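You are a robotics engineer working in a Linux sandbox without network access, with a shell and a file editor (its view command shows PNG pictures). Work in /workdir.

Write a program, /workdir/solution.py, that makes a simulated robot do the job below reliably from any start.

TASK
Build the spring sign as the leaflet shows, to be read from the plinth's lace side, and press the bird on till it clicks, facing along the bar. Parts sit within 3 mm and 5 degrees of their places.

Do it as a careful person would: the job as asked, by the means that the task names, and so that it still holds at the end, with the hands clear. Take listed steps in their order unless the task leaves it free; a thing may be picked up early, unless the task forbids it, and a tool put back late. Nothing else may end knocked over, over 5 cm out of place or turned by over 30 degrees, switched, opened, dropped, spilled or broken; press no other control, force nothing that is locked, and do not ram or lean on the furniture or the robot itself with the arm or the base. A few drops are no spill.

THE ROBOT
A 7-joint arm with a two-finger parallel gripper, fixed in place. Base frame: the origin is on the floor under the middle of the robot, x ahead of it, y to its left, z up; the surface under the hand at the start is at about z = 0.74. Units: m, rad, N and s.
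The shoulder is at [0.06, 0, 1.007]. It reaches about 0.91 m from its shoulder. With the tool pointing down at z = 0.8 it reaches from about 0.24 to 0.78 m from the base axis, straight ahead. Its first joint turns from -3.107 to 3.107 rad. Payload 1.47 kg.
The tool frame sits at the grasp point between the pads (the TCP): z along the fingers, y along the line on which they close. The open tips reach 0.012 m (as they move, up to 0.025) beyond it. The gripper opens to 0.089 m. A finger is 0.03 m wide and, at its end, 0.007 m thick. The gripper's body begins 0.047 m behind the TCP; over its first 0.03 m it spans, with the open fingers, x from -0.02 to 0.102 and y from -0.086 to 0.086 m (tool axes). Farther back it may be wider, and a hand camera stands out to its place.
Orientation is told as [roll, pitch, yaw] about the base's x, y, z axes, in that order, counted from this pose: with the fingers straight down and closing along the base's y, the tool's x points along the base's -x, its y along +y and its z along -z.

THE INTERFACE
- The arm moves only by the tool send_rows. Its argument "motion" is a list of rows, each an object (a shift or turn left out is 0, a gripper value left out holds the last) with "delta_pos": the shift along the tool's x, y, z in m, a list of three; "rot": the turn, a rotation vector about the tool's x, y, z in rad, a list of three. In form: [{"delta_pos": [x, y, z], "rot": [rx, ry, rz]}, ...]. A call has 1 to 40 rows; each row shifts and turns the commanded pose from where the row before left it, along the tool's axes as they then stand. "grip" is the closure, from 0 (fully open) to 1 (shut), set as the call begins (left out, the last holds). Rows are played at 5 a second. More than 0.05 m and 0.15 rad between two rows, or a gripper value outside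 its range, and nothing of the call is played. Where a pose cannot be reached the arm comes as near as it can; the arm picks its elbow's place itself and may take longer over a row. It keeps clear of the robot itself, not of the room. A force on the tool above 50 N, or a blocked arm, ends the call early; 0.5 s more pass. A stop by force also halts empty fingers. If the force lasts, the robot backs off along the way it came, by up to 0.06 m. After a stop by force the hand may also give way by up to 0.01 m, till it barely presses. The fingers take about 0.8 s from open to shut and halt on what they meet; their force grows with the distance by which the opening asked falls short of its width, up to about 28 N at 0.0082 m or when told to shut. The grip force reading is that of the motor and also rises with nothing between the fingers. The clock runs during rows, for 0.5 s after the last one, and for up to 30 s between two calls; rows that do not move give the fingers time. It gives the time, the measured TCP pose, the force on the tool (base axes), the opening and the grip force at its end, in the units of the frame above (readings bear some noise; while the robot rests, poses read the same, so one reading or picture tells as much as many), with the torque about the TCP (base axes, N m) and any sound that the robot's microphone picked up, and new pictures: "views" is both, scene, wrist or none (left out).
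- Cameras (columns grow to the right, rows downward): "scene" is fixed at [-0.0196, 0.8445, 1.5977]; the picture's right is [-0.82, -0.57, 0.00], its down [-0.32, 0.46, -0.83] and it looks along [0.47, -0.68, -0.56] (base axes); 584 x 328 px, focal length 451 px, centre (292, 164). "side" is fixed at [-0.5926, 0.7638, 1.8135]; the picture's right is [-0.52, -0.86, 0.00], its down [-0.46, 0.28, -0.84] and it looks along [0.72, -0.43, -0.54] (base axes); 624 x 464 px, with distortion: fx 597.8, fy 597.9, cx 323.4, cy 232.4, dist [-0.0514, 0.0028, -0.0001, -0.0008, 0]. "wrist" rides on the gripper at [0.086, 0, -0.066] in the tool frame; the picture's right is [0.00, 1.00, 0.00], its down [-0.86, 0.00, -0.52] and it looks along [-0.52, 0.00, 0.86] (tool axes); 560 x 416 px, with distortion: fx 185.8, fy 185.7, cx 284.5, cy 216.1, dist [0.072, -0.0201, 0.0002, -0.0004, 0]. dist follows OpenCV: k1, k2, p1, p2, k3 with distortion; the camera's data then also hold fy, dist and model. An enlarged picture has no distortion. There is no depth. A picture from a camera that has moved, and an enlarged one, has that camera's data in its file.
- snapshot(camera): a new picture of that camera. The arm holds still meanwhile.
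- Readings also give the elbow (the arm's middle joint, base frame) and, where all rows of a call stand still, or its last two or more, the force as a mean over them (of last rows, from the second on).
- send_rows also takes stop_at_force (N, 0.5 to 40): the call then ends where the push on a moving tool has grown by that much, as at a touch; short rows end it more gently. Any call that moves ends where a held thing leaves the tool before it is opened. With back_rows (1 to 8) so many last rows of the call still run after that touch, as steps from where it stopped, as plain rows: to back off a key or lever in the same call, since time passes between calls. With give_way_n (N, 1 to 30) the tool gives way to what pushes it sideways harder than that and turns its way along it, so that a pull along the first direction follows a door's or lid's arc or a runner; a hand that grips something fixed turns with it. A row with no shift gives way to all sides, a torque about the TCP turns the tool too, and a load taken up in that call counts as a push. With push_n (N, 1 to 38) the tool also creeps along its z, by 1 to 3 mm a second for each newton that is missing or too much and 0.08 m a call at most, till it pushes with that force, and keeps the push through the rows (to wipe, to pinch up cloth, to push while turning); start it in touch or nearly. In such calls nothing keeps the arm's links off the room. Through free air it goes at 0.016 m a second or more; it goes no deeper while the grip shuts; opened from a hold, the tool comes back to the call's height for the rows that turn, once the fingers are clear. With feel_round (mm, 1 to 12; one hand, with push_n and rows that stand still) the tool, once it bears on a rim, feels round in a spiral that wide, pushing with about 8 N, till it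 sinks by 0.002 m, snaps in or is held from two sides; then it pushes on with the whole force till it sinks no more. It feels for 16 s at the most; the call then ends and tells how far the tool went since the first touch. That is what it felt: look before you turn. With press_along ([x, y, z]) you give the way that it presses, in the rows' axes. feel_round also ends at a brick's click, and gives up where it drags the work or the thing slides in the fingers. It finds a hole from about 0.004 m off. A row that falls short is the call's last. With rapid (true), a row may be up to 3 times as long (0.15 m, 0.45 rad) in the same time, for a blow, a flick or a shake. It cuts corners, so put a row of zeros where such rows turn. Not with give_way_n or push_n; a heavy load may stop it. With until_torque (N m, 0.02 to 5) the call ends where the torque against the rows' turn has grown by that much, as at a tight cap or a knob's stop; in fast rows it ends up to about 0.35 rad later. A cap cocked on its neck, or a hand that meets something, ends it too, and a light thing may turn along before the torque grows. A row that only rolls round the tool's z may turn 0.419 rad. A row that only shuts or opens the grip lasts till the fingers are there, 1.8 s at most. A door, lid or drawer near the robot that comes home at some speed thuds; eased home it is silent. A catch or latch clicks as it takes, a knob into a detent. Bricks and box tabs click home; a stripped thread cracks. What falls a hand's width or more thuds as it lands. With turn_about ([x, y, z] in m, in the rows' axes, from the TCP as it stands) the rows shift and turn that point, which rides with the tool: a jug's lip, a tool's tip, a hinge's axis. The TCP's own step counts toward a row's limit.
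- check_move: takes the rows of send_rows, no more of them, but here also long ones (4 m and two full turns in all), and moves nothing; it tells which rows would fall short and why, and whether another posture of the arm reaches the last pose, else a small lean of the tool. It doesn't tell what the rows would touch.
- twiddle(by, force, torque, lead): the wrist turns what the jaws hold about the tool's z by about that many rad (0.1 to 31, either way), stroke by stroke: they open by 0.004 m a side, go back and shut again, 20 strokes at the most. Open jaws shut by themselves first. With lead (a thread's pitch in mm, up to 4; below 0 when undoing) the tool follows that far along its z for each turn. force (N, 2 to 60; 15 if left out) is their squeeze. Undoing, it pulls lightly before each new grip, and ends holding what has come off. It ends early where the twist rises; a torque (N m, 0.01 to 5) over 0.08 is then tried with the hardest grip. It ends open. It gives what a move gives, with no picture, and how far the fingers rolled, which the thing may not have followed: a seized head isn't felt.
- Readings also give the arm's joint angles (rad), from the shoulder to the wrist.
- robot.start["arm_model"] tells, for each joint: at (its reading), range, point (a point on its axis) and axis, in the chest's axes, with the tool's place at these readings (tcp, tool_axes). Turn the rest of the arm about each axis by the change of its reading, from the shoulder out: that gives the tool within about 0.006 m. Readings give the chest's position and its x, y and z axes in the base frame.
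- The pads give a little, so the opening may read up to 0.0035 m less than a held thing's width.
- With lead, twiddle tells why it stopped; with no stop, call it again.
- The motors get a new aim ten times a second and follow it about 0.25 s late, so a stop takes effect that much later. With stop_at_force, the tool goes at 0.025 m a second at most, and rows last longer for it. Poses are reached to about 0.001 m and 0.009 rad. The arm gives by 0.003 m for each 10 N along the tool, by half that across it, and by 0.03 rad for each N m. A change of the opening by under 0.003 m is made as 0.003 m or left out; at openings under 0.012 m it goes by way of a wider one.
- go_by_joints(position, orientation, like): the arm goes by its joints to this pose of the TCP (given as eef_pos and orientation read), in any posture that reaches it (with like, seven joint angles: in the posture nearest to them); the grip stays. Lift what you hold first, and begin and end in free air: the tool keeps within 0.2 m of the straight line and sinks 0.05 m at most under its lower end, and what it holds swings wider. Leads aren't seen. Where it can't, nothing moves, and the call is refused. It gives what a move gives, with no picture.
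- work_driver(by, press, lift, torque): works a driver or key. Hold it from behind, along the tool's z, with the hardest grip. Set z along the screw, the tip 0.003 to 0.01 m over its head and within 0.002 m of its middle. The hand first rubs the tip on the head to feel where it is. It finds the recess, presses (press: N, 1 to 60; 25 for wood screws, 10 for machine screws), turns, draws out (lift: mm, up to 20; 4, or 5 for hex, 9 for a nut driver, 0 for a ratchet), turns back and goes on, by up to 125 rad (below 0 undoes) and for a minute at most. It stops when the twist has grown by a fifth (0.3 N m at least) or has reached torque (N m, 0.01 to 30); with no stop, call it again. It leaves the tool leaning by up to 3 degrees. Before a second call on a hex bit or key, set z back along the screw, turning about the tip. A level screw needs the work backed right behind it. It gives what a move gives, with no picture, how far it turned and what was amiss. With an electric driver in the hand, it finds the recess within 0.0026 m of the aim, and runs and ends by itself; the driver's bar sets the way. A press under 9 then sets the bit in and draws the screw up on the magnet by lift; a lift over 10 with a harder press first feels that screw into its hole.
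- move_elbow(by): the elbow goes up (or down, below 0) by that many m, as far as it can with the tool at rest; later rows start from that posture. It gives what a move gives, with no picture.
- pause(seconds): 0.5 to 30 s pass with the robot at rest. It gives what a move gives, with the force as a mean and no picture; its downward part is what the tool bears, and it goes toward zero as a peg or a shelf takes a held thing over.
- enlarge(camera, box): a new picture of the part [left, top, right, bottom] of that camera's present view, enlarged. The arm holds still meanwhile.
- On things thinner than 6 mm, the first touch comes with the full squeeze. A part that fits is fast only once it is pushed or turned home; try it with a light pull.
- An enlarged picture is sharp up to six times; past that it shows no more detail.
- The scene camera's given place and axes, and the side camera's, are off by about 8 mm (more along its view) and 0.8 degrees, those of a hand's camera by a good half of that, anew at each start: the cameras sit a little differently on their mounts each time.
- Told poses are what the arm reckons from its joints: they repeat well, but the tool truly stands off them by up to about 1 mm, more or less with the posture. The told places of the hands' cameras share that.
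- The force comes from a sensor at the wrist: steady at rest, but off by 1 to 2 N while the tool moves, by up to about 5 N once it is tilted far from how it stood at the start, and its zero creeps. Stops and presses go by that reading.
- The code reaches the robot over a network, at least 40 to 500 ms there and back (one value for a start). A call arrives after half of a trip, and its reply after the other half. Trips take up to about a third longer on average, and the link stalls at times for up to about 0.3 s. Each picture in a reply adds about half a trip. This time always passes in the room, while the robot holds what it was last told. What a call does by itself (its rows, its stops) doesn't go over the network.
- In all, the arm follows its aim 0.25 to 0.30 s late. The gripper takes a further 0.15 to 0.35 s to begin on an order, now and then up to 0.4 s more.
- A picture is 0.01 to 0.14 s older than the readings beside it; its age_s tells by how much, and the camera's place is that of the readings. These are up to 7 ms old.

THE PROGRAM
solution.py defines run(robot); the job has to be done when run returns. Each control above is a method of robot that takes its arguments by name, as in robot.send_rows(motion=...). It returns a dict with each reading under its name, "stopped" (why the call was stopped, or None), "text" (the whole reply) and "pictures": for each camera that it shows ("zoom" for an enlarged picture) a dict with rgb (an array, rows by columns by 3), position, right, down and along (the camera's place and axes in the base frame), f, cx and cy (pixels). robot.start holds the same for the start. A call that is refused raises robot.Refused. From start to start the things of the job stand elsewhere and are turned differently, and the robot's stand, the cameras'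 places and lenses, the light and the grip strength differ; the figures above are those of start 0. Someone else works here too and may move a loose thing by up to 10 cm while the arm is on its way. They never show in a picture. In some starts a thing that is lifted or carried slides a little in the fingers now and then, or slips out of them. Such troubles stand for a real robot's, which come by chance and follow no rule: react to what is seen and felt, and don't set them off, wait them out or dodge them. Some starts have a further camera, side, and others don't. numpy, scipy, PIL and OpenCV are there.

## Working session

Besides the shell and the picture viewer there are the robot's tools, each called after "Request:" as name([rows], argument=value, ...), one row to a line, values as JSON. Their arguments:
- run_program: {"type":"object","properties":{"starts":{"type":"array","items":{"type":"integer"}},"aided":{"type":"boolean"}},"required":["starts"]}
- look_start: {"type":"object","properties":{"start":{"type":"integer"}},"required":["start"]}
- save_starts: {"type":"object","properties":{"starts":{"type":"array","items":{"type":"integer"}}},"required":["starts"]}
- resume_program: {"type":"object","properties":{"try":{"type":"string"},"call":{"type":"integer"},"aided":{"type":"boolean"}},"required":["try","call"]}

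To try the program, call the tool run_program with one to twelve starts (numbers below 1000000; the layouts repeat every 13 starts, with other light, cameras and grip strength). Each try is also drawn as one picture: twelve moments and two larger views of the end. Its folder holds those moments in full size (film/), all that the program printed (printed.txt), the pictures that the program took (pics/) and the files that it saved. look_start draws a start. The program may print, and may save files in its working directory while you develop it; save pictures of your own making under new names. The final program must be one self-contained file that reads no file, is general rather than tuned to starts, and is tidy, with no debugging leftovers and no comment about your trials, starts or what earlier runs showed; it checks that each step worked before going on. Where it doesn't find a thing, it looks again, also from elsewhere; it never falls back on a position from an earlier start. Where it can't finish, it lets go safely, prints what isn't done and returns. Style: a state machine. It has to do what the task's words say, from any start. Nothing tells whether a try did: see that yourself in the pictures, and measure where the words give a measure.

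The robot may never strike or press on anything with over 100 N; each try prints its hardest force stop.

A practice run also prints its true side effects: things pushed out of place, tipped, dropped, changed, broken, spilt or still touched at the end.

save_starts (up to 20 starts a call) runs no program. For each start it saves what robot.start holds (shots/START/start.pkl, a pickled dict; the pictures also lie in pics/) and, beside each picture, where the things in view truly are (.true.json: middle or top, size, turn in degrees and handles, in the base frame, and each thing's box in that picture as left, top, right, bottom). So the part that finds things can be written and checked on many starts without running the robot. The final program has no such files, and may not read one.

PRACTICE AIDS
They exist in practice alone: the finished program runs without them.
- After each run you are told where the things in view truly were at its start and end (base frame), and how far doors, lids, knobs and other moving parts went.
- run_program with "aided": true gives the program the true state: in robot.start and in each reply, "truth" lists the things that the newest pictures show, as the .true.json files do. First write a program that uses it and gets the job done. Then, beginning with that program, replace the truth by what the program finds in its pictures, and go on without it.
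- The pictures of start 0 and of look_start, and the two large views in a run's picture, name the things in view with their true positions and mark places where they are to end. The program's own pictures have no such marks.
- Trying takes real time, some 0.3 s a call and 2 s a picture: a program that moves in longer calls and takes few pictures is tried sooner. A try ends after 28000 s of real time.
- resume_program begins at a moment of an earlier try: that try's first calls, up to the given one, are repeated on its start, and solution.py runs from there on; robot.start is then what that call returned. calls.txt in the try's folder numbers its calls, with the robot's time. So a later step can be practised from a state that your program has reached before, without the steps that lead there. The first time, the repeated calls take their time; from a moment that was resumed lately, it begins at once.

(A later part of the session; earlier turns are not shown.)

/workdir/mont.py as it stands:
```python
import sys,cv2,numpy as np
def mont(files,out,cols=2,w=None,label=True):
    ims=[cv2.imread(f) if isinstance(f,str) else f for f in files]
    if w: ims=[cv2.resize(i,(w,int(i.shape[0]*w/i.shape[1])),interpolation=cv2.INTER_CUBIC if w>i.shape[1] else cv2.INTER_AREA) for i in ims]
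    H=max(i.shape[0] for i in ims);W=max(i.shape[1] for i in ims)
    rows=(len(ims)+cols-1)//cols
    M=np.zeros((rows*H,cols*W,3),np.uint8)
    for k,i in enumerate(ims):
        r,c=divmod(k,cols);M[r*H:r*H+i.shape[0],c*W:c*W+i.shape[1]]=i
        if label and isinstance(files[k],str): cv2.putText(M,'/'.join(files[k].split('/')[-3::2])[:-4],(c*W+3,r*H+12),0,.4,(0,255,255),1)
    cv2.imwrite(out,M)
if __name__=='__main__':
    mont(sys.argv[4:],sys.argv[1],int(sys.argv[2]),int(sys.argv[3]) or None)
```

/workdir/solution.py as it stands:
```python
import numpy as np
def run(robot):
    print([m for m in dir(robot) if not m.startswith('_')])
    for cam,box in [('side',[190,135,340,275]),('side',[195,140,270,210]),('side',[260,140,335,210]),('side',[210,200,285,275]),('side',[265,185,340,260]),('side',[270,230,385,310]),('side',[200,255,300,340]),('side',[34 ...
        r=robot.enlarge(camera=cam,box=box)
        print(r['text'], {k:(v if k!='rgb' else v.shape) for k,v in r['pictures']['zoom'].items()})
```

View /workdir/v/a.png

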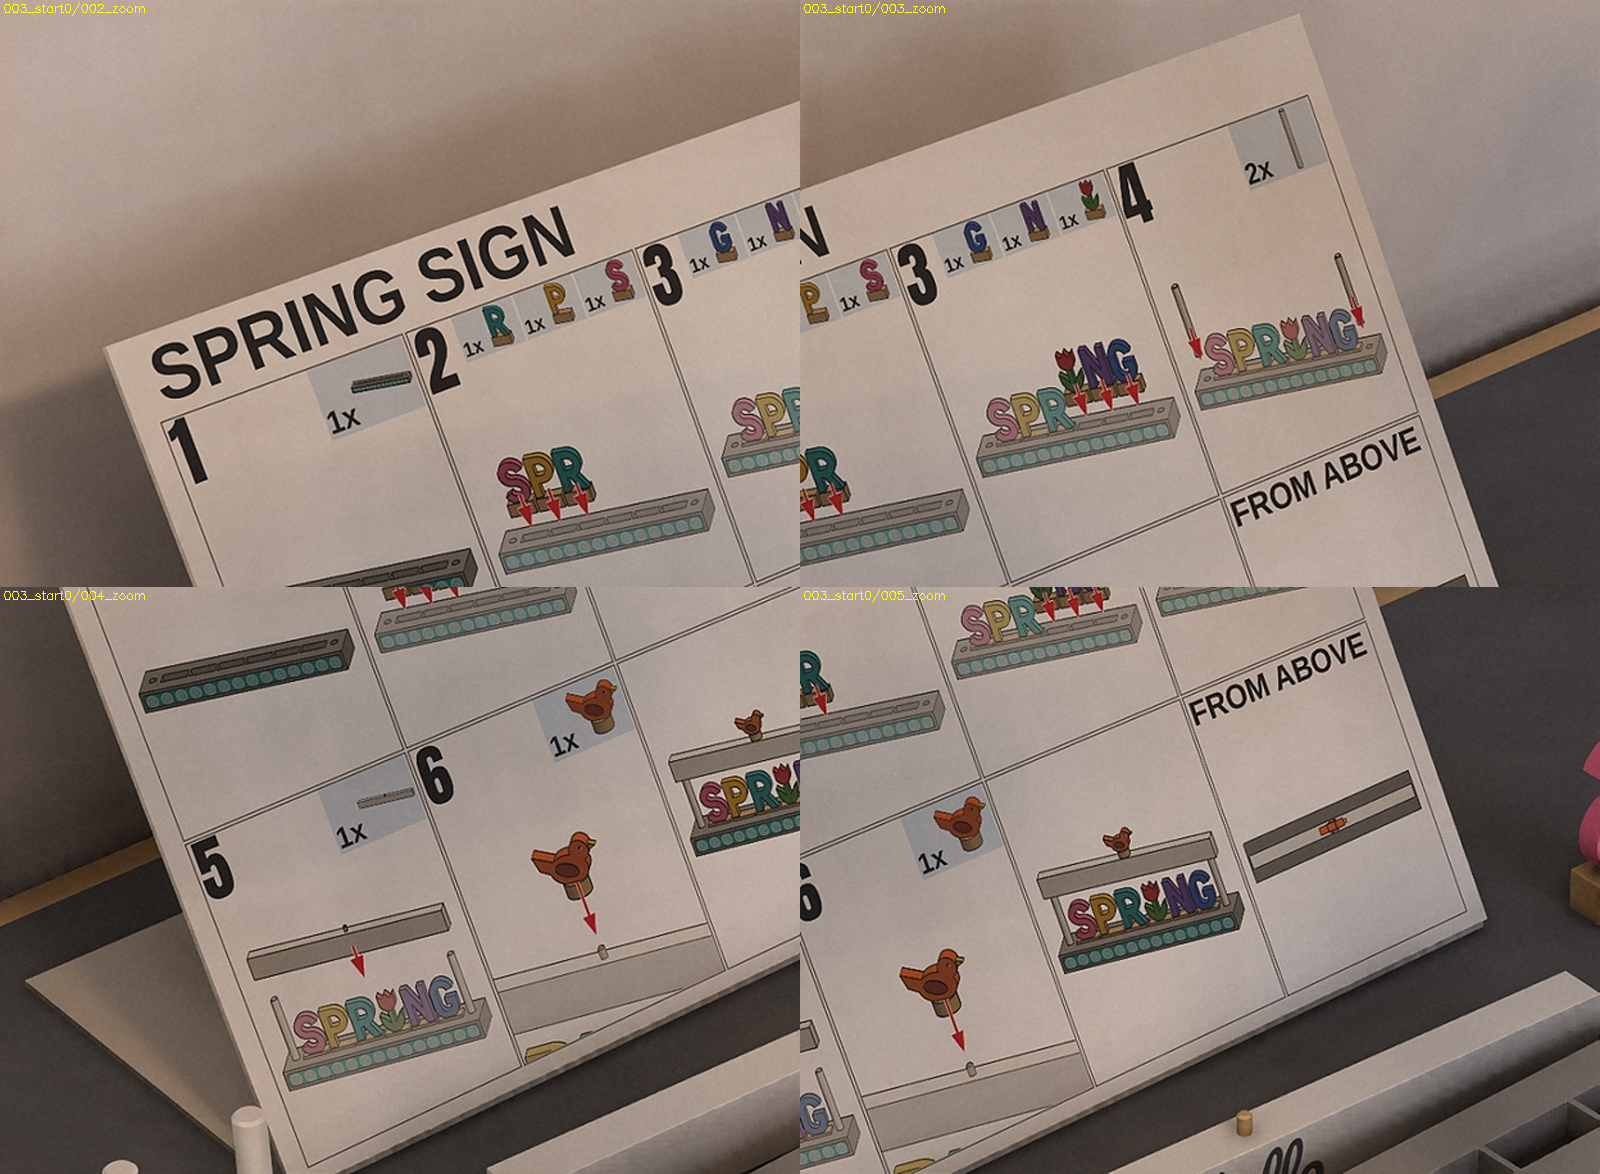

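View /workdir/v/b.png

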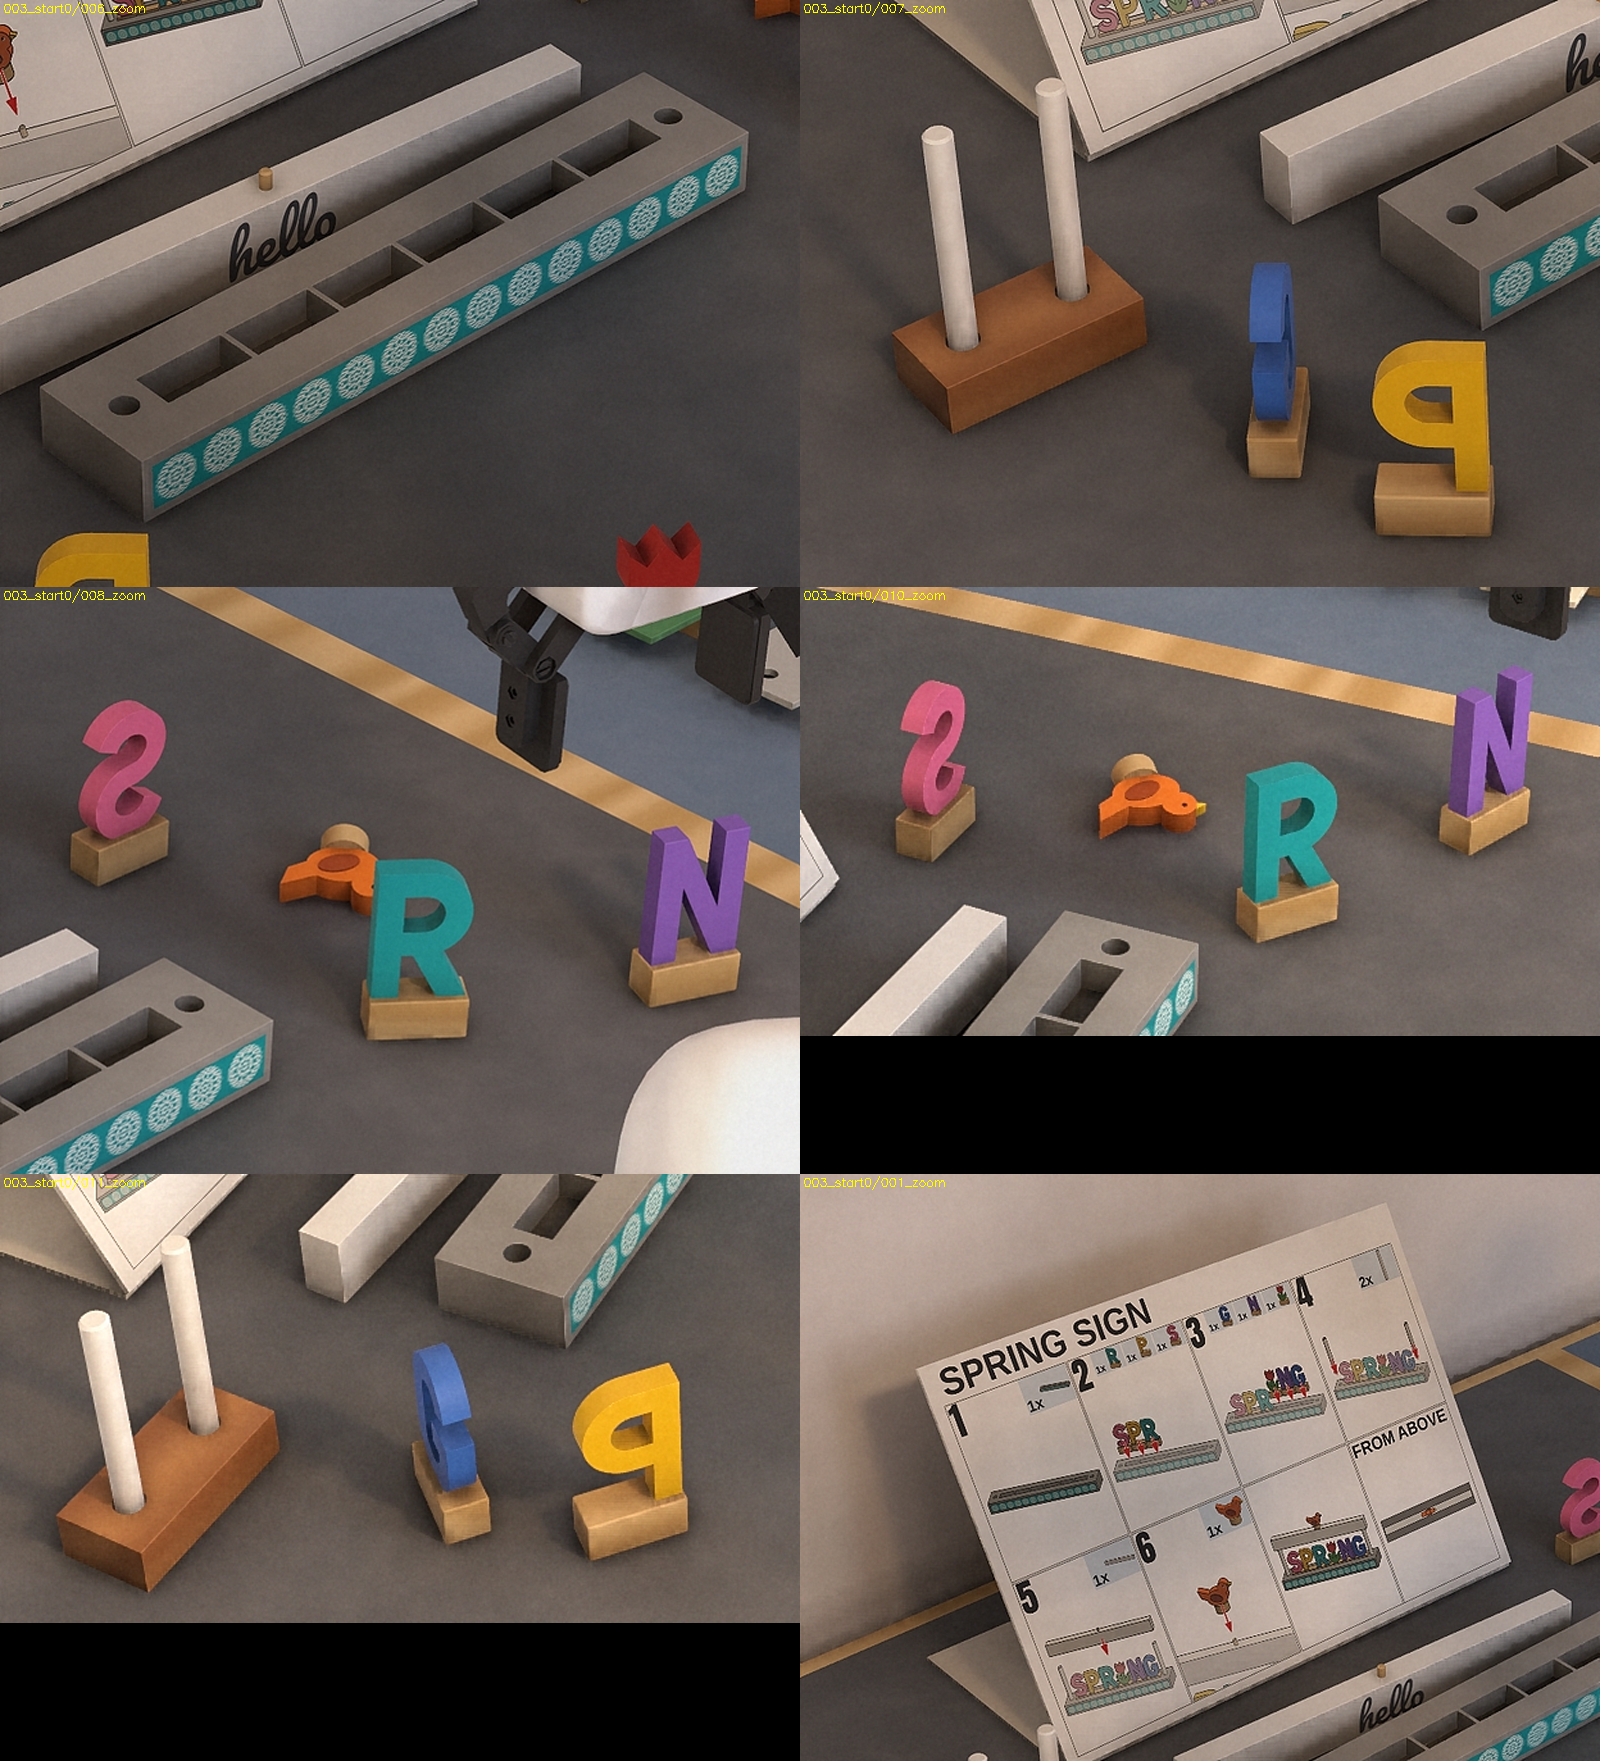

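```bash
cd /workdir; mkdir -p dev; cat > dev/kin0.py <<'E'
import numpy as np, time, pickle
from scipy.spatial.transform import Rotation as Rot
R0=np.diag([-1.,1,-1])
def rv(v): return Rot.from_rotvec(v).as_matrix()
def rlog(R): return Rot.from_matrix(R).as_rotvec()
def Rz(a): return rv([0,0,a])
def unit(v): v=np.asarray(v,float); return v/np.linalg.norm(v)
def pose_of(r): return np.array(r['eef_pos'],float), Rot.from_euler('xyz',r['orientation']).as_matrix()@R0
def rpy(R): return Rot.from_matrix(R@R0.T).as_euler('xyz')
class Arm:
    def __init__(s,start):
        m=start['arm_model']; C=np.array(start['chest axes']).T; o=np.array(start['chest position'])
        s.at=np.array(m['at']); s.lim=np.array(m['range'])
        s.pt=np.array(m['point'])@C.T+o; s.ax=np.array([unit(C@a) for a in np.array(m['axis'])])
        s.p=C@np.array(m['tcp'])+o; s.R=Rot.from_matrix(C@np.array(m['tool_axes']).T).as_matrix()
    def fk(s,q):
        Rs=Rot.from_rotvec(s.ax*(q-s.at)[:,None]).as_matrix()
        R=np.eye(3);t=np.zeros(3);P=[];A=[]
        for i in range(7):
            P.append(R@s.pt[i]+t);A.append(R@s.ax[i])
            t=t+R@(s.pt[i]-Rs[i]@s.pt[i]);R=R@Rs[i]
        return R@s.p+t,R@s.R,np.array(P),np.array(A)
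    def ik(s,p,R,q0,it=80):
        q=np.array(q0,float)
        for k in range(it):
            pp,RR,P,A=s.fk(q)
            e=np.r_[p-pp,.3*rlog(R@RR.T)]
            if np.linalg.norm(e)<2e-4: return q
            J=np.r_[np.cross(A,pp-P).T,.3*A.T]
            w=np.array([1,1,.3,1,1,1,1.]);w[(q<s.lim[:,0]+.06)|(q>s.lim[:,1]-.06)]=.02
            d=w*(J.T@np.linalg.solve((J*w)@J.T+1e-4*np.eye(6),e))
            d*=min(1,.3/np.abs(d).max())
            q=np.clip(q+d,s.lim[:,0]+.05,s.lim[:,1]-.05)
        return None
    def solve(s,p,R):
        a=np.arctan2(p[1],p[0]-.06);best=None
        for q7 in (0,2,-2):
            q=s.ik(p,R,[a,.3,0,1.5,0,1.2,q7])
            if q is not None:
                c=abs(q[2])+abs(q[4])*.5+.1*abs(q[6])
                if best is None or c<best[0]: best=c,q
        return None if best is None else best[1]
def rows_to(p0,Ra,p1,Rb,step=.04,turn=.12):
    w=rlog(Ra.T@Rb);n=max(1,int(np.ceil(np.linalg.norm(p1-p0)/step)),int(np.ceil(np.linalg.norm(w)/turn)))
    return [dict(delta_pos=((Ra@rv(w*i/n)).T@(p1-p0)/n).tolist(),rot=(w/n).tolist()) for i in range(n)]
CAM_P=np.array([.086,0,-.066]);CAM_R=np.array([[0,1,0],[-.856,0,-.517],[-.517,0,.856]]).T
def tool_R(yaw,tilt=0.):
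    "yaw: direction of tool x in the base; tilt: about tool y, fingers toward tool x"
    return Rz(yaw+np.pi)@R0@rv([0,tilt,0])
def proj(pic,X):
    X=np.atleast_2d(X)-pic['position'];z=X@pic['along'];x=X@pic['right']/z;y=X@pic['down']/z
    if 'dist' in pic:
        k1,k2,p1,p2,k3=pic['dist'];r=x*x+y*y;g=1+r*(k1+r*(k2+r*k3))
        x,y=x*g+2*p1*x*y+p2*(r+2*x*x),y*g+p1*(r+2*y*y)+2*p2*x*y
    return np.c_[pic['cx']+pic['f']*x,pic['cy']+pic.get('fy',pic['f'])*y]
E
cat > dev/e1.py <<'E'
def run(robot):
    r=robot.start;arm=Arm(r);log=[]
    print(r['truth'][:2] if isinstance(r['truth'],list) else r['truth'])
    def go(p,R,**k):
        nonlocal r
        t=time.time()
        q=arm.solve(np.array(p),R)
        if q is None: print('no ik',p);return False
        try: r=robot.go_by_joints(position=list(map(float,p)),orientation=rpy(R).tolist(),like=q.tolist())
        except robot.Refused as e: print('refused',e);return False
        pp,RR=pose_of(r);print('go',np.round(pp-p,4),np.round(rlog(RR@R.T),4),np.round(q,2),r['joint angles'],r['clock'],round(time.time()-t,2),'fk',np.round(arm.fk(np.array(r['joint angles']))[0]-pp,4))
        return True
    def zoom(box):
        t=time.time();z=robot.enlarge(camera='wrist',box=[int(b) for b in box]);log.append((r,z));print(len(log),z['text'],z['pictures']['zoom']['rgb'].shape,round(time.time()-t,2))
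    print(robot.snapshot(camera='wrist').keys())
    # overview
    go([.5,0,1.05],tool_R(0,.5));print(r['text'])
    s=robot.snapshot(camera='wrist');log.append((r,s))
    zoom([0,0,560,416]);zoom([140,0,420,208])
    p,R=pose_of(r)
    r=robot.send_rows(motion=rows_to(p,R,p+[0,.1,0],R));print(r['text'],pose_of(r)[0]-p)
    r=robot.send_rows(motion=[{'delta_pos':[0,0,0]}]*2);print(r['text'],pose_of(r)[0]-p)
    print(robot.check_move(motion=[{'delta_pos':[0.6,0,0]}])['text'])
    c=np.array([.637,.005,.772]);a=np.radians(-79);u=np.array([np.cos(a),np.sin(a),0])
    for off,yaw,tilt,h in [(0.1,a,0,.1),(-.1,a,0,.1),(-.1,a+np.pi,0,.1),(.1,a+np.pi,0,.1),(0,a+np.pi/2,.3,.1)]:
        if go(c+u*off+[0,0,h],tool_R(yaw,tilt)):
            s=robot.snapshot(camera='wrist');log.append((r,s))
            zoom([190,110,378,250]);zoom([190,0,378,140])
    for g in (.5,.75,1):
        r=robot.send_rows(motion=[{'delta_pos':[0,0,0]}],grip=g,views='wrist');print(g,r['text']);log.append((r,r))
    z=robot.enlarge(camera='scene',box=[200,80,360,200]);z=robot.enlarge(camera='side',box=[270,140,400,260])
    pickle.dump(log,open('log.pkl','wb'))
E
cat dev/kin0.py dev/e1.py > solution.py
```

```text
(no output)
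```

Request:
run_program(starts=[0], aided=true)

```text
start 0: the program ran to its end; ended at 31 s after 33 calls; force stops 0; side effects: none; picture: runs/004_start0/film.png
truly, at the start (base frame, m): pink letter middle [0.819, -0.216, 0.782], turned 98.0 degrees; yellow letter middle [0.482, 0.239, 0.782], turned 58.0 degrees; teal letter middle [0.64, -0.251, 0.782], turned -117.0 degrees; wooden tulip middle [0.376, 0.057, 0.783], turned -104.0 degrees; purple letter middle [0.603, -0.372, 0.782], turned -102.0 degrees; blue letter middle [0.553, 0.27, 0.782], turned 149.0 degrees; sign post middle [0.647, 0.361, 0.806], turned -83.0 degrees; sign post middle [0.653, 0.312, 0.806], turned -83.0 degrees; hello bar middle [0.707, 0.036, 0.762], turned -83.0 degrees; wooden bird middle [0.748, -0.291, 0.749], turned -129.0 degrees; sign plinth middle [0.637, 0.005, 0.756], turned -79.0 degrees
truly, at the end (base frame, m): pink letter middle [0.819, -0.216, 0.782], turned 98.0 degrees; yellow letter middle [0.482, 0.239, 0.782], turned 58.0 degrees; teal letter middle [0.64, -0.251, 0.782], turned -117.0 degrees; wooden tulip middle [0.376, 0.057, 0.783], turned -104.0 degrees; purple letter middle [0.603, -0.372, 0.782], turned -102.0 degrees; blue letter middle [0.553, 0.27, 0.782], turned 149.0 degrees; sign post middle [0.647, 0.361, 0.806], turned -83.0 degrees; sign post middle [0.653, 0.312, 0.806], turned -83.0 degrees; hello bar middle [0.707, 0.036, 0.762], turned -83.0 degrees; wooden bird middle [0.748, -0.291, 0.749], turned -129.0 degrees; sign plinth middle [0.637, 0.005, 0.756], turned -79.0 degrees; spring sign leaflet middle [0.887, 0.07, 0.873], turned -80.0 degrees; post holder middle [0.65, 0.337, 0.752], turned -83.0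 degrees
d cy of its own (414, 560, 3) 0.32
9 3.05 times; it has an f, cx and cy of its own (414, 560, 3) 0.31
go [-0.0003 -0.0002 -0.0002] [-0.0016 -0.0023 -0.0022] [ 0.2   0.42 -0.02  1.77  0.01  0.95 -1.59] [0.157, 0.417, 0.03, 1.772, -0.016, 0.951, -1.567] 18.9 0.98 fk [-0.0001  0.0004 -0.0001]
11 3.00 times; it has an f, cx and cy of its own (414, 560, 3) 0.32
12 3.05 times; it has an f, cx and cy of its own (414, 560, 3) 0.3
go [-0.0007 -0.0011  0.    ] [ 0.002   0.0004 -0.0032] [-0.15  0.54 -0.    1.58  0.    1.02 -1.92] [-0.166, 0.534, 0.01, 1.588, -0.005, 1.018, -1.915] 21.0 0.36 fk [ 0.0001 -0.0001  0.0005]
14 3.00 times; it has an f, cx and cy of its own (414, 560, 3) 0.32
15 3.05 times; it has an f, cx and cy of its own (414, 560, 3) 0.33
go [-0.0003  0.0004  0.0004] [ 0.      0.     -0.0034] [-0.02  0.29  0.02  2.06  0.11  0.5  -0.28] [-0.023, 0.293, 0.023, 2.058, 0.106, 0.499, -0.278] 24.4 0.6 fk [ 0.      0.0006 -0.0001]
17 3.00 times; it has an f, cx and cy of its own (414, 560, 3) 0.32
18 3.05 times; it has an f, cx and cy of its own (414, 560, 3) 0.31
0.5 clock: 26.9
eef_pos: [0.637, 0.005, 0.8721]
orientation: [0.0, 0.298, -2.951]
wrist_force: [0.3, -0.3, -0.5]
mean force: [0.35, -0.28, -0.57]
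wrist_torque: [0.05, 0.02, 0.0]
grip_width: 0.0447
gripper_force: 0.0
joint angles: [-0.024, 0.295, 0.023, 2.056, 0.106, 0.499, -0.281]
elbow: [0.195, -0.0021, 1.272]
joints allow a turn about the tool's z of: [4.014, -3.491]
chest position: [-0.0001, -0.0, 1.007]
chest axes: [[1.0, 0.0, 0.0], [0.0, 1.0, 0.0], [0.0, 0.0, 1.0]]
0.75 clock: 28.5
eef_pos: [0.637, 0.005, 0.8721]
orientation: [0.0, 0.298, -2.951]
wrist_force: [0.4, -0.3, -0.6]
mean force: [0.36, -0.26, -0.57]
wrist_torque: [0.05, 0.02, 0.0]
grip_width: 0.0227
gripper_force: 0.1
joint angles: [-0.024, 0.295, 0.023, 2.056, 0.106, 0.499, -0.281]
elbow: [0.195, -0.0021, 1.272]
joints allow a turn about the tool's z of: [4.014, -3.491]
chest position: [-0.0001, -0.0, 1.007]
chest axes: [[1.0, 0.0, 0.0], [0.0, 1.0, 0.0], [0.0, 0.0, 1.0]]
1 clock: 30.0
eef_pos: [0.637, 0.005, 0.8721]
orientation: [0.0, 0.298, -2.951]
wrist_force: [0.3, -0.3, -0.6]
mean force: [0.35, -0.27, -0.58]
wrist_torque: [0.05, 0.02, 0.01]
grip_width: 0.0
gripper_force: 22.2
joint angles: [-0.024, 0.295, 0.023, 2.056, 0.106, 0.499, -0.281]
elbow: [0.195, -0.0021, 1.272]
joints allow a turn about the tool's z of: [4.014, -3.491]
chest position: [-0.0001, -0.0, 1.007]
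chest axes: [[1.0, 0.0, 0.0], [0.0, 1.0, 0.0], [0.0, 0.0, 1.0]]
```

```bash
cd /workdir; D=$(ls -d runs/* | tail -1); ls $D $D/pics; cat $D/printed.txt
```

```text
runs/004_start0:
calls.txt
film
film.png
log.pkl
pics
printed.txt
solution.py

runs/004_start0/pics:
000_scene.json
000_scene.png
000_side.json
000_side.png
000_wrist.json
000_wrist.png
001_wrist.json
001_wrist.png
003_wrist.json
003_wrist.png
004_zoom.json
004_zoom.png
005_zoom.json
005_zoom.png
011_wrist.json
011_wrist.png
012_zoom.json
012_zoom.png
013_zoom.json
013_zoom.png
016_wrist.json
016_wrist.png
017_zoom.json
017_zoom.png
018_zoom.json
018_zoom.png
021_wrist.json
021_wrist.png
022_zoom.json
022_zoom.png
023_zoom.json
023_zoom.png
025_wrist.json
025_wrist.png
026_zoom.json
026_zoom.png
027_zoom.json
027_zoom.png
030_wrist.json
030_wrist.png
031_zoom.json
031_zoom.png
032_zoom.json
032_zoom.png
033_wrist.json
033_wrist.png
034_wrist.json
034_wrist.png
035_wrist.json
035_wrist.png
037_zoom.json
037_zoom.png
038_zoom.json
038_zoom.png
[{'name': 'pink letter', 'centre': [0.819, -0.216, 0.782], 'size': [0.044, 0.02, 0.084], 'yaw': 98.0, 'tilt': 0, 'foot_top_z': [0.74, 0.824]}, {'name': 'yellow letter', 'centre': [0.482, 0.239, 0.782], 'size': [0.044, 0.02, 0.084], 'yaw': 58.0, 'tilt': 0, 'foot_top_z': [0.74, 0.823]}]
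dict_keys(['stopped', 'text', 'taken', 'truth', 'pictures'])
go [-0.0004  0.0001  0.0003] [ 0.0018 -0.002   0.0026] [-0.   -0.49 -0.    2.45 -0.    0.68  0.  ] [0.005, -0.49, -0.005, 2.456, 0.0, 0.674, -0.002] 4.1 0.83 fk [ 0.      0.0002 -0.0002]
clock: 4.1
eef_pos: [0.4996, 0.0001, 1.0503]
orientation: [-0.002, 0.502, -3.14]
wrist_force: [0.7, -0.9, -0.8]
wrist_torque: [0.13, 0.01, 0.02]
grip_width: 0.0887
gripper_force: 0.0
joint angles: [0.005, -0.49, -0.005, 2.456, 0.0, 0.674, -0.002]
elbow: [-0.0318, -0.001, 1.2901]
chest position: [-0.0001, -0.0, 1.007]
chest axes: [[1.0, 0.0, 0.0], [0.0, 1.0, 0.0], [0.0, 0.0, 1.0]]
2 0.99 times; it has an f, cx and cy of its own (414, 560, 3) 0.37
3 2.07 times; it has an f, cx and cy of its own (414, 560, 3) 0.38
clock: 6.1
eef_pos: [0.4997, 0.1004, 1.0496]
orientation: [-0.002, 0.501, 3.14]
wrist_force: [0.2, 0.0, -0.7]
wrist_torque: [0.01, -0.04, -0.03]
grip_width: 0.0887
gripper_force: 0.0
joint angles: [0.026, -0.449, 0.218, 2.412, -0.037, 0.681, 0.271]
elbow: [-0.0212, 0.0091, 1.293]
joints allow a turn about the tool's z of: [2.793, -4.014]
chest position: [-0.0001, -0.0, 1.007]
chest axes: [[1.0, 0.0, 0.0], [0.0, 1.0, 0.0], [0.0, 0.0, 1.0]] [ 1.000e-04  1.003e-01 -7.000e-04]
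clock: 7.2
eef_pos: [0.4995, 0.1, 1.0496]
orientation: [-0.004, 0.501, 3.142]
wrist_force: [0.3, -0.2, -0.8]
mean force: [0.34, -0.19, -0.81]
wrist_torque: [0.03, -0.03, -0.01]
grip_width: 0.0887
gripper_force: 0.2
joint angles: [0.028, -0.45, 0.215, 2.414, -0.035, 0.679, 0.267]
elbow: [-0.0221, 0.0092, 1.2929]
joints allow a turn about the tool's z of: [2.793, -4.014]
chest position: [-0.0001, -0.0, 1.007]
chest axes: [[1.0, 0.0, 0.0], [0.0, 1.0, 0.0], [0.0, 0.0, 1.0]] [-1.00e-04  9.99e-02 -7.00e-04]
would fall short: row 1 (row 1: the arm is stretched; short by 0.293 m and 0.0 rad; no clear posture reaches the last pose from here)
go [0.0001 0.0011 0.0004] [0.0016 0.0023 0.0032] [-0.19  0.54  0.04  1.58 -0.03  1.02  1.24] [-0.183, 0.539, 0.038, 1.581, -0.023, 1.026, 1.236] 10.2 0.7 fk [-0.0002  0.0006 -0.0005]
5 3.00 times; it has an f, cx and cy of its own (414, 560, 3) 0.34
6 3.05 times; it has an f, cx and cy of its own (414, 560, 3) 0.3
go [ 0.0001 -0.0014  0.    ] [0.0016 0.0023 0.0032] [ 0.16  0.42  0.02  1.77 -0.01  0.95  1.57] [0.164, 0.421, 0.019, 1.766, -0.009, 0.958, 1.56] 13.0 0.45 fk [-0.0002  0.0003 -0.0007]
8 3.00 times; it has an f, cx and cy of its own (414, 560, 3) 0.32
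9 3.05 times; it has an f, cx and cy of its own (414, 560, 3) 0.31
go [-0.0003 -0.0002 -0.0002] [-0.0016 -0.0023 -0.0022] [ 0.2   0.42 -0.02  1.77  0.01  0.95 -1.59] [0.157, 0.417, 0.03, 1.772, -0.016, 0.951, -1.567] 18.9 0.98 fk [-0.0001  0.0004 -0.0001]
11 3.00 times; it has an f, cx and cy of its own (414, 560, 3) 0.32
12 3.05 times; it has an f, cx and cy of its own (414, 560, 3) 0.3
go [-0.0007 -0.0011  0.    ] [ 0.002   0.0004 -0.0032] [-0.15  0.54 -0.    1.58  0.    1.02 -1.92] [-0.166, 0.534, 0.01, 1.588, -0.005, 1.018, -1.915] 21.0 0.36 fk [ 0.0001 -0.0001  0.0005]
14 3.00 times; it has an f, cx and cy of its own (414, 560, 3) 0.32
15 3.05 times; it has an f, cx and cy of its own (414, 560, 3) 0.33
go [-0.0003  0.0004  0.0004] [ 0.      0.     -0.0034] [-0.02  0.29  0.02  2.06  0.11  0.5  -0.28] [-0.023, 0.293, 0.023, 2.058, 0.106, 0.499, -0.278] 24.4 0.6 fk [ 0.      0.0006 -0.0001]
17 3.00 times; it has an f, cx and cy of its own (414, 560, 3) 0.32
18 3.05 times; it has an f, cx and cy of its own (414, 560, 3) 0.31
0.5 clock: 26.9
eef_pos: [0.637, 0.005, 0.8721]
orientation: [0.0, 0.298, -2.951]
wrist_force: [0.3, -0.3, -0.5]
mean force: [0.35, -0.28, -0.57]
wrist_torque: [0.05, 0.02, 0.0]
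grip_width: 0.0447
gripper_force: 0.0
joint angles: [-0.024, 0.295, 0.023, 2.056, 0.106, 0.499, -0.281]
elbow: [0.195, -0.0021, 1.272]
joints allow a turn about the tool's z of: [4.014, -3.491]
chest position: [-0.0001, -0.0, 1.007]
chest axes: [[1.0, 0.0, 0.0], [0.0, 1.0, 0.0], [0.0, 0.0, 1.0]]
0.75 clock: 28.5
eef_pos: [0.637, 0.005, 0.8721]
orientation: [0.0, 0.298, -2.951]
wrist_force: [0.4, -0.3, -0.6]
mean force: [0.36, -0.26, -0.57]
wrist_torque: [0.05, 0.02, 0.0]
grip_width: 0.0227
gripper_force: 0.1
joint angles: [-0.024, 0.295, 0.023, 2.056, 0.106, 0.499, -0.281]
elbow: [0.195, -0.0021, 1.272]
joints allow a turn about the tool's z of: [4.014, -3.491]
chest position: [-0.0001, -0.0, 1.007]
chest axes: [[1.0, 0.0, 0.0], [0.0, 1.0, 0.0], [0.0, 0.0, 1.0]]
1 clock: 30.0
eef_pos: [0.637, 0.005, 0.8721]
orientation: [0.0, 0.298, -2.951]
wrist_force: [0.3, -0.3, -0.6]
mean force: [0.35, -0.27, -0.58]
wrist_torque: [0.05, 0.02, 0.01]
grip_width: 0.0
gripper_force: 22.2
joint angles: [-0.024, 0.295, 0.023, 2.056, 0.106, 0.499, -0.281]
elbow: [0.195, -0.0021, 1.272]
joints allow a turn about the tool's z of: [4.014, -3.491]
chest position: [-0.0001, -0.0, 1.007]
chest axes: [[1.0, 0.0, 0.0], [0.0, 1.0, 0.0], [0.0, 0.0, 1.0]]
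```

```bash
cd /workdir; P=runs/004_start0/pics; python3 mont.py v/a.png 3 0 $P/003_wrist.png $P/004_zoom.png $P/005_zoom.png $P/011_wrist.png $P/012_zoom.png $P/013_zoom.png $P/030_wrist.png $P/031_zoom.png $P/035_wrist.png; python3 mont.py v/b.png 2 0 $P/037_zoom.png $P/038_zoom.png; cat $P/011_wrist.json $P/012_zoom.json
```

```text
{"position": [0.6739, -0.1768, 0.9393], "right": [-0.981, -0.1944, 0.0016], "down": [-0.1652, 0.838, 0.5201], "along": [-0.1025, 0.5098, -0.8541], "f": 185.8, "cx": 284.5, "cy": 216.1, "fy": 185.7, "dist": [0.072, -0.0201, 0.0002, -0.0004, 0], "model": "radial", "age_s": 0.032}{"position": [0.6738, -0.177, 0.9392], "right": [-0.981, -0.1942, 0.0018], "down": [-0.1649, 0.838, 0.5202], "along": [-0.1026, 0.5099, -0.8541], "f": 557.4, "cx": 281.2, "cy": 312.0, "age_s": 0.039}
```

View /workdir/v/a.png

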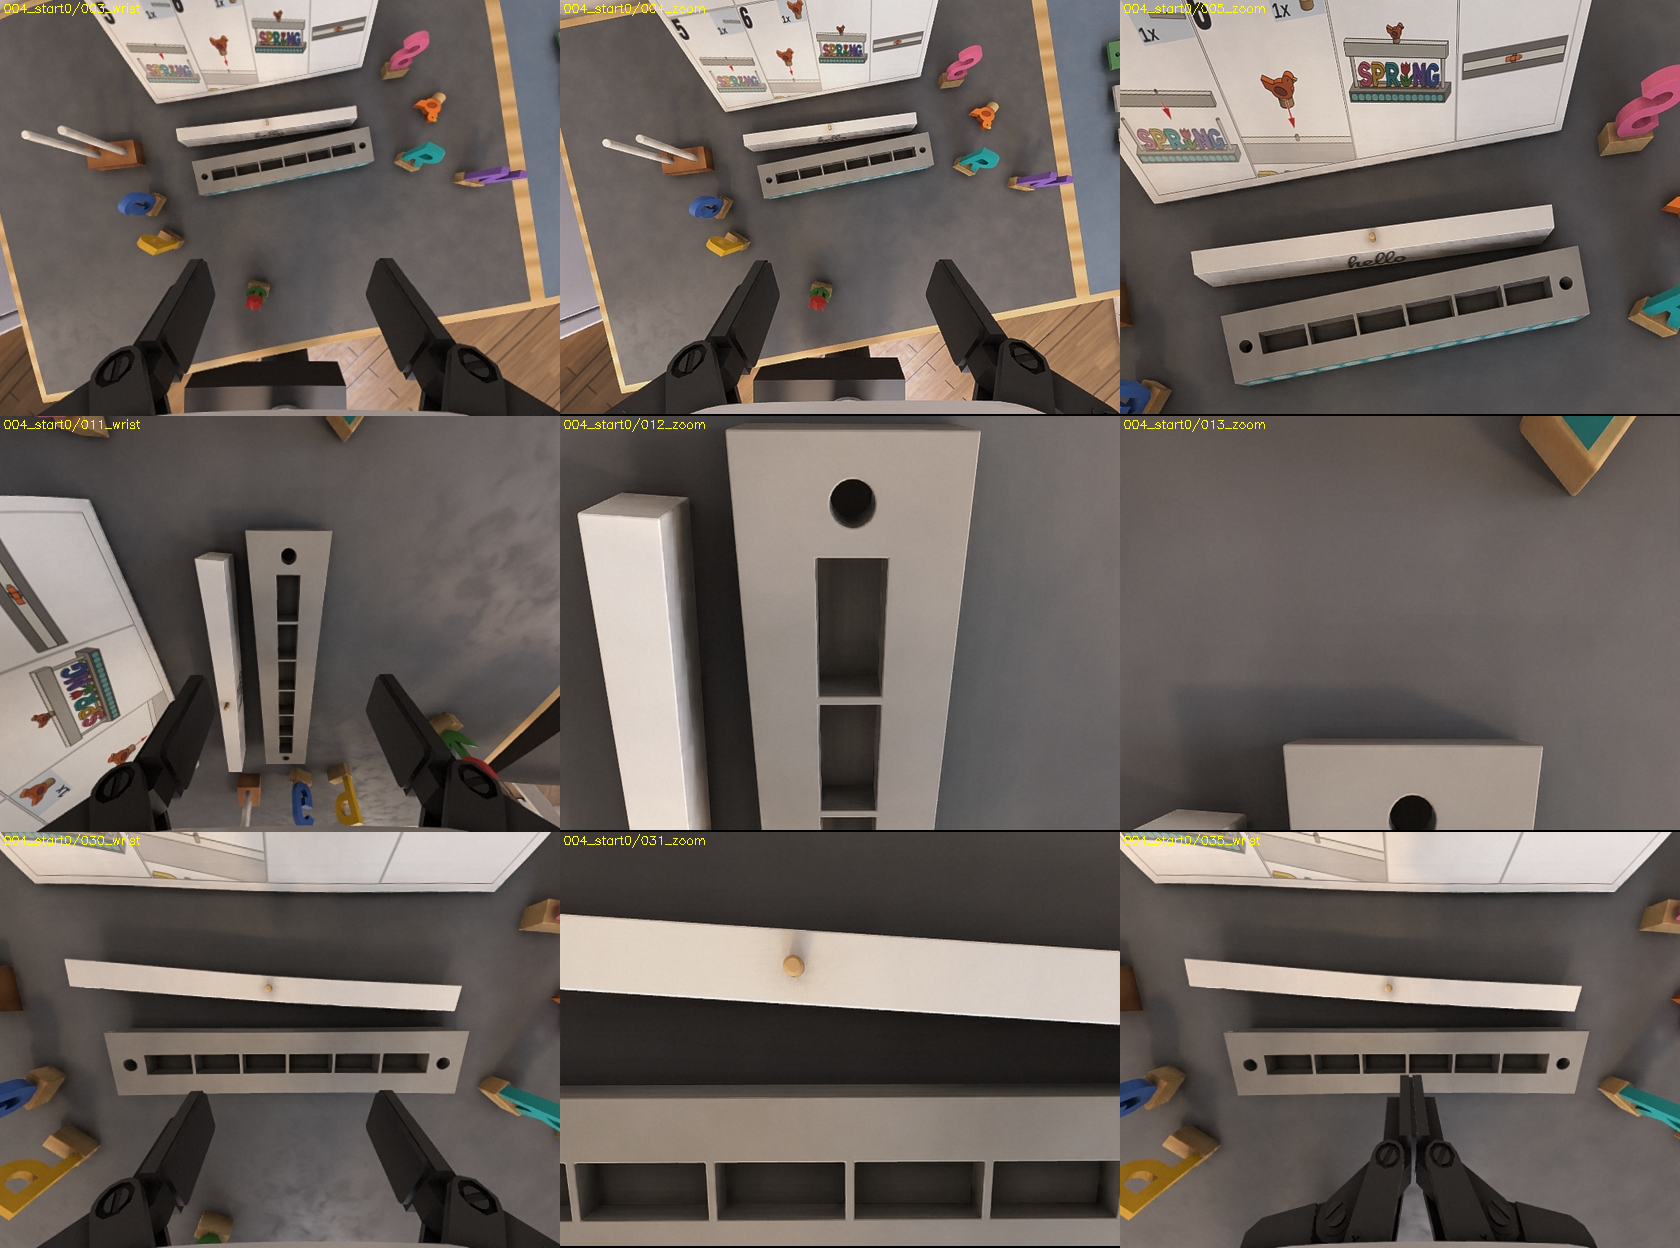

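View /workdir/v/b.png

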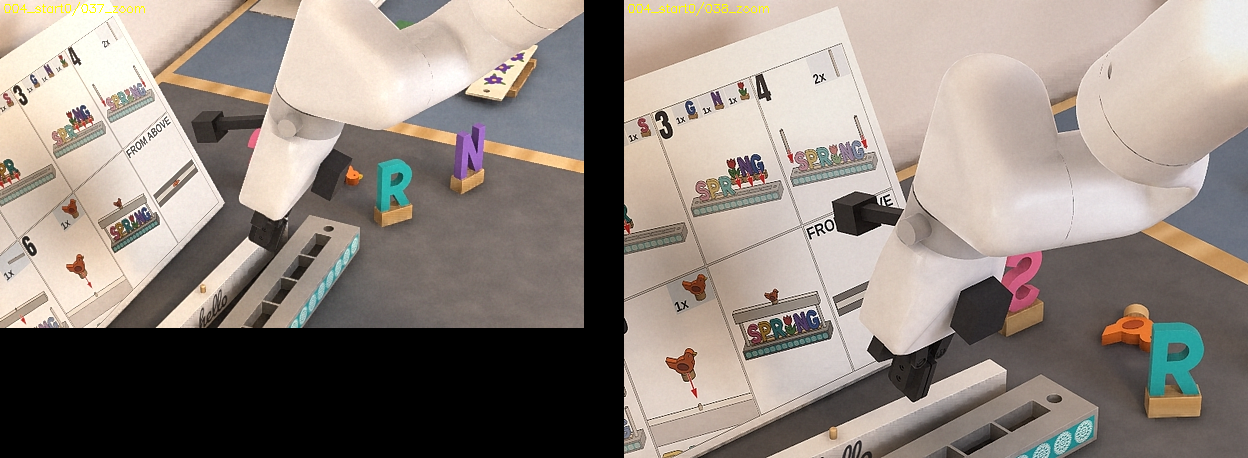

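```bash
cd /workdir; cat > dev/e2.py <<'E'
def run(robot):
    r=robot.start;arm=Arm(r);log=[]
    T={t['name']:t for t in r['truth']}
    def go(p,R):
        nonlocal r
        q=arm.solve(np.array(p),R)
        if q is None: return False
        try: r=robot.go_by_joints(position=list(map(float,p)),orientation=rpy(R).tolist(),like=q.tolist())
        except robot.Refused as e: print('refused',e);return False
        return True
    def line(p,R):
        nonlocal r
        r=robot.send_rows(motion=rows_to(*pose_of(r),p,R)+[{'delta_pos':[0,0,0]}]*3)
    def zoom(cam,X,rad,tag):
        s=robot.snapshot(camera=cam)['pictures'][cam] if cam=='wrist' else robot.start['pictures'][cam]
        u=proj(s,X)[0];h=max(s['rgb'].shape[0]/12,rad*s['f']/((X-s['position'])@s['along']));w=h*s['rgb'].shape[1]/s['rgb'].shape[0]
        z=robot.enlarge(camera=cam,box=[int(max(0,u[0]-w)),int(max(0,u[1]-h)),int(u[0]+w),int(u[1]+h)])
        log.append(dict(tag=tag,p=pose_of(r)[0],R=pose_of(r)[1],pic=z['pictures']['zoom'],full=s))
    def view(X,az,off,d,rad,tag):
        R=tool_R(az,.45-off)
        c=X+d*np.array([np.sin(off)*np.cos(az),np.sin(off)*np.sin(az),np.cos(off)])
        p=c-R@CAM_P
        if p[2]<.87 or max(p[0],c[0])>.8 and abs(p[1]-.07)<.3: print('skip',tag,p);return
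        up=np.array([0,0,max(0,.97-p[2])])
        if arm.solve(p,R) is None or not go(p+up,R): print('no',tag);return
        line(p,R);zoom('wrist',X,rad,tag)
        line(p+up,R)
    c=np.array([.637,.005,.772]);a=np.radians(-79);u=np.array([np.cos(a),np.sin(a),0])
    for off,az,o,d in [(.13,0,.3,.2),(.13,np.pi,.6,.25),(-.13,0,.6,.25),(-.13,np.pi,.3,.2),(0,np.pi/2,.1,.2),(.13,np.pi/2,.1,.2),(-.13,np.pi/2,.1,.2),(-.1,-np.pi/2,.8,.26),(.1,-np.pi/2,.8,.26),(0,.7,.2,.3),(0,-.9,.6,.32)]:
        view(c+u*off,a+az,o,d,.06 if d<.3 else .16,'plinth')
    for n in ['yellow letter','blue letter','wooden tulip','teal letter','purple letter','pink letter']:
        t=T[n];X=np.array(t['centre']);a=np.radians(t['yaw'])
        for az,o,d in [(np.pi/2,1.,.24),(-np.pi/2,1.,.24),(.6,.6,.2),(np.pi+.6,.6,.2)]:
            view(X,a+az,o,d,.05,n)
    t=T['wooden bird'];X=np.array(t['centre']);a=np.radians(t['yaw'])
    for az,o,d in [(-.4-a,.05,.19),(np.pi/2,.8,.24),(-np.pi/2,.8,.24),(0,.8,.24),(np.pi,.8,.24),(-a+np.pi,.8,.24)]:
        view(X,a+az,o,d,.035,'bird')
    X=np.array([.65,.337,.79])
    for az,o,d in [(0.4,.1,.25),(np.pi,.8,.3),(-1.6,.8,.3)]: view(X,az,o,d,.08,'posts')
    X=np.array([.707,.036,.77])
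    for az,o,d in [(0.,.1,.2),(np.pi,.8,.26),(-1.6,.7,.22)]: view(X,az,o,d,.035,'bar')
    s=robot.start['pictures']['scene'];az=np.arctan2(s['along'][1],s['along'][0])
    for g in (0,.8):
        robot.send_rows(motion=[{'delta_pos':[0,0,0]}],grip=g)
        for k,tilt in [(np.pi/2,0),(-np.pi/2,0),(0,-.6),(np.pi,.6)]:
            if go(np.array([.45,.2,1.05]),tool_R(az+k,tilt)):
                p,R=pose_of(r);zoom('scene',p-R[:,2]*.07,.12,'hand')
    pickle.dump(log,open('log.pkl','wb'))
    print([l['tag'] for l in log])
E
cat dev/kin0.py dev/e2.py > solution.py
```

```text
(no output)
```

Request:
run_program(starts=[0], aided=true)

```text
start 0: the program ran to its end; ended at 319 s after 198 calls; force stops 0; side effects: none; picture: runs/005_start0/film.png
truly, at the start (base frame, m): pink letter middle [0.819, -0.216, 0.782], turned 98.0 degrees; yellow letter middle [0.482, 0.239, 0.782], turned 58.0 degrees; teal letter middle [0.64, -0.251, 0.782], turned -117.0 degrees; wooden tulip middle [0.376, 0.057, 0.783], turned -104.0 degrees; purple letter middle [0.603, -0.372, 0.782], turned -102.0 degrees; blue letter middle [0.553, 0.27, 0.782], turned 149.0 degrees; sign post middle [0.647, 0.361, 0.806], turned -83.0 degrees; sign post middle [0.653, 0.312, 0.806], turned -83.0 degrees; hello bar middle [0.707, 0.036, 0.762], turned -83.0 degrees; wooden bird middle [0.748, -0.291, 0.749], turned -129.0 degrees; sign plinth middle [0.637, 0.005, 0.756], turned -79.0 degrees
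truly, at the end (base frame, m): pink letter middle [0.819, -0.216, 0.782], turned 98.0 degrees; yellow letter middle [0.482, 0.239, 0.782], turned 58.0 degrees; teal letter middle [0.64, -0.251, 0.782], turned -117.0 degrees; wooden tulip middle [0.376, 0.057, 0.783], turned -104.0 degrees; purple letter middle [0.603, -0.372, 0.782], turned -102.0 degrees; blue letter middle [0.553, 0.27, 0.782], turned 149.0 degrees; sign post middle [0.647, 0.361, 0.806], turned -83.0 degrees; sign post middle [0.653, 0.312, 0.806], turned -83.0 degrees; hello bar middle [0.707, 0.036, 0.762], turned -83.0 degrees; wooden bird middle [0.748, -0.291, 0.749], turned -129.0 degrees; post holder middle [0.65, 0.337, 0.752], turned -83.0 degrees; sign plinth middle [0.637, 0.005, 0.756], turned -79.0 degrees
no blue letter
no teal letter
no purple letter
no purple letter
skip pink letter [ 0.91222242 -0.20289844  0.90035704]
skip pink letter [ 0.80684671 -0.20267994  0.89465991]
skip pink letter [ 0.83115329 -0.22932006  0.89465991]
skip bird [ 0.7074608  -0.2738603   0.84448255]
no bird
no bird
no bird
['plinth', 'plinth', 'plinth', 'plinth', 'plinth', 'plinth', 'plinth', 'plinth', 'plinth', 'plinth', 'plinth', 'yellow letter', 'yellow letter', 'yellow letter', 'yellow letter', 'blue letter', 'blue letter', 'blue letter', 'wooden tulip', 'wooden tulip', 'wooden tulip', 'wooden tulip', 'teal letter', 'teal letter', 'teal letter', 'purple letter', 'purple letter', 'pink letter', 'bird', 'bird', 'posts', 'posts', 'posts', 'bar', 'bar', 'bar', 'hand', 'hand', 'hand', 'hand', 'hand', 'hand', 'hand', 'hand']
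```

```bash
cd /workdir; D=$(ls -d runs/* | tail -1); cat $D/printed.txt; python3 - <<E
import pickle,cv2
from mont import mont
L=pickle.load(open('$D/log.pkl','rb'))
def im(i):
    a=L[i]['pic']['rgb'][:,:,::-1].copy();cv2.putText(a,str(i)+L[i]['tag'],(3,14),0,.5,(0,255,255),1);return a
mont([im(i) for i in range(len(L)) if 'letter' in L[i]['tag'] or 'tulip' in L[i]['tag']],'v/a.png',5,380)
mont([im(i) for i in range(len(L)) if L[i]['tag'] in('bird','posts','bar')],'v/b.png',3)
mont([im(i) for i in range(len(L)) if L[i]['tag'] in('hand',)],'v/c.png',3)
E
```

```text
no blue letter
no teal letter
no purple letter
no purple letter
skip pink letter [ 0.91222242 -0.20289844  0.90035704]
skip pink letter [ 0.80684671 -0.20267994  0.89465991]
skip pink letter [ 0.83115329 -0.22932006  0.89465991]
skip bird [ 0.7074608  -0.2738603   0.84448255]
no bird
no bird
no bird
['plinth', 'plinth', 'plinth', 'plinth', 'plinth', 'plinth', 'plinth', 'plinth', 'plinth', 'plinth', 'plinth', 'yellow letter', 'yellow letter', 'yellow letter', 'yellow letter', 'blue letter', 'blue letter', 'blue letter', 'wooden tulip', 'wooden tulip', 'wooden tulip', 'wooden tulip', 'teal letter', 'teal letter', 'teal letter', 'purple letter', 'purple letter', 'pink letter', 'bird', 'bird', 'posts', 'posts', 'posts', 'bar', 'bar', 'bar', 'hand', 'hand', 'hand', 'hand', 'hand', 'hand', 'hand', 'hand']
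```

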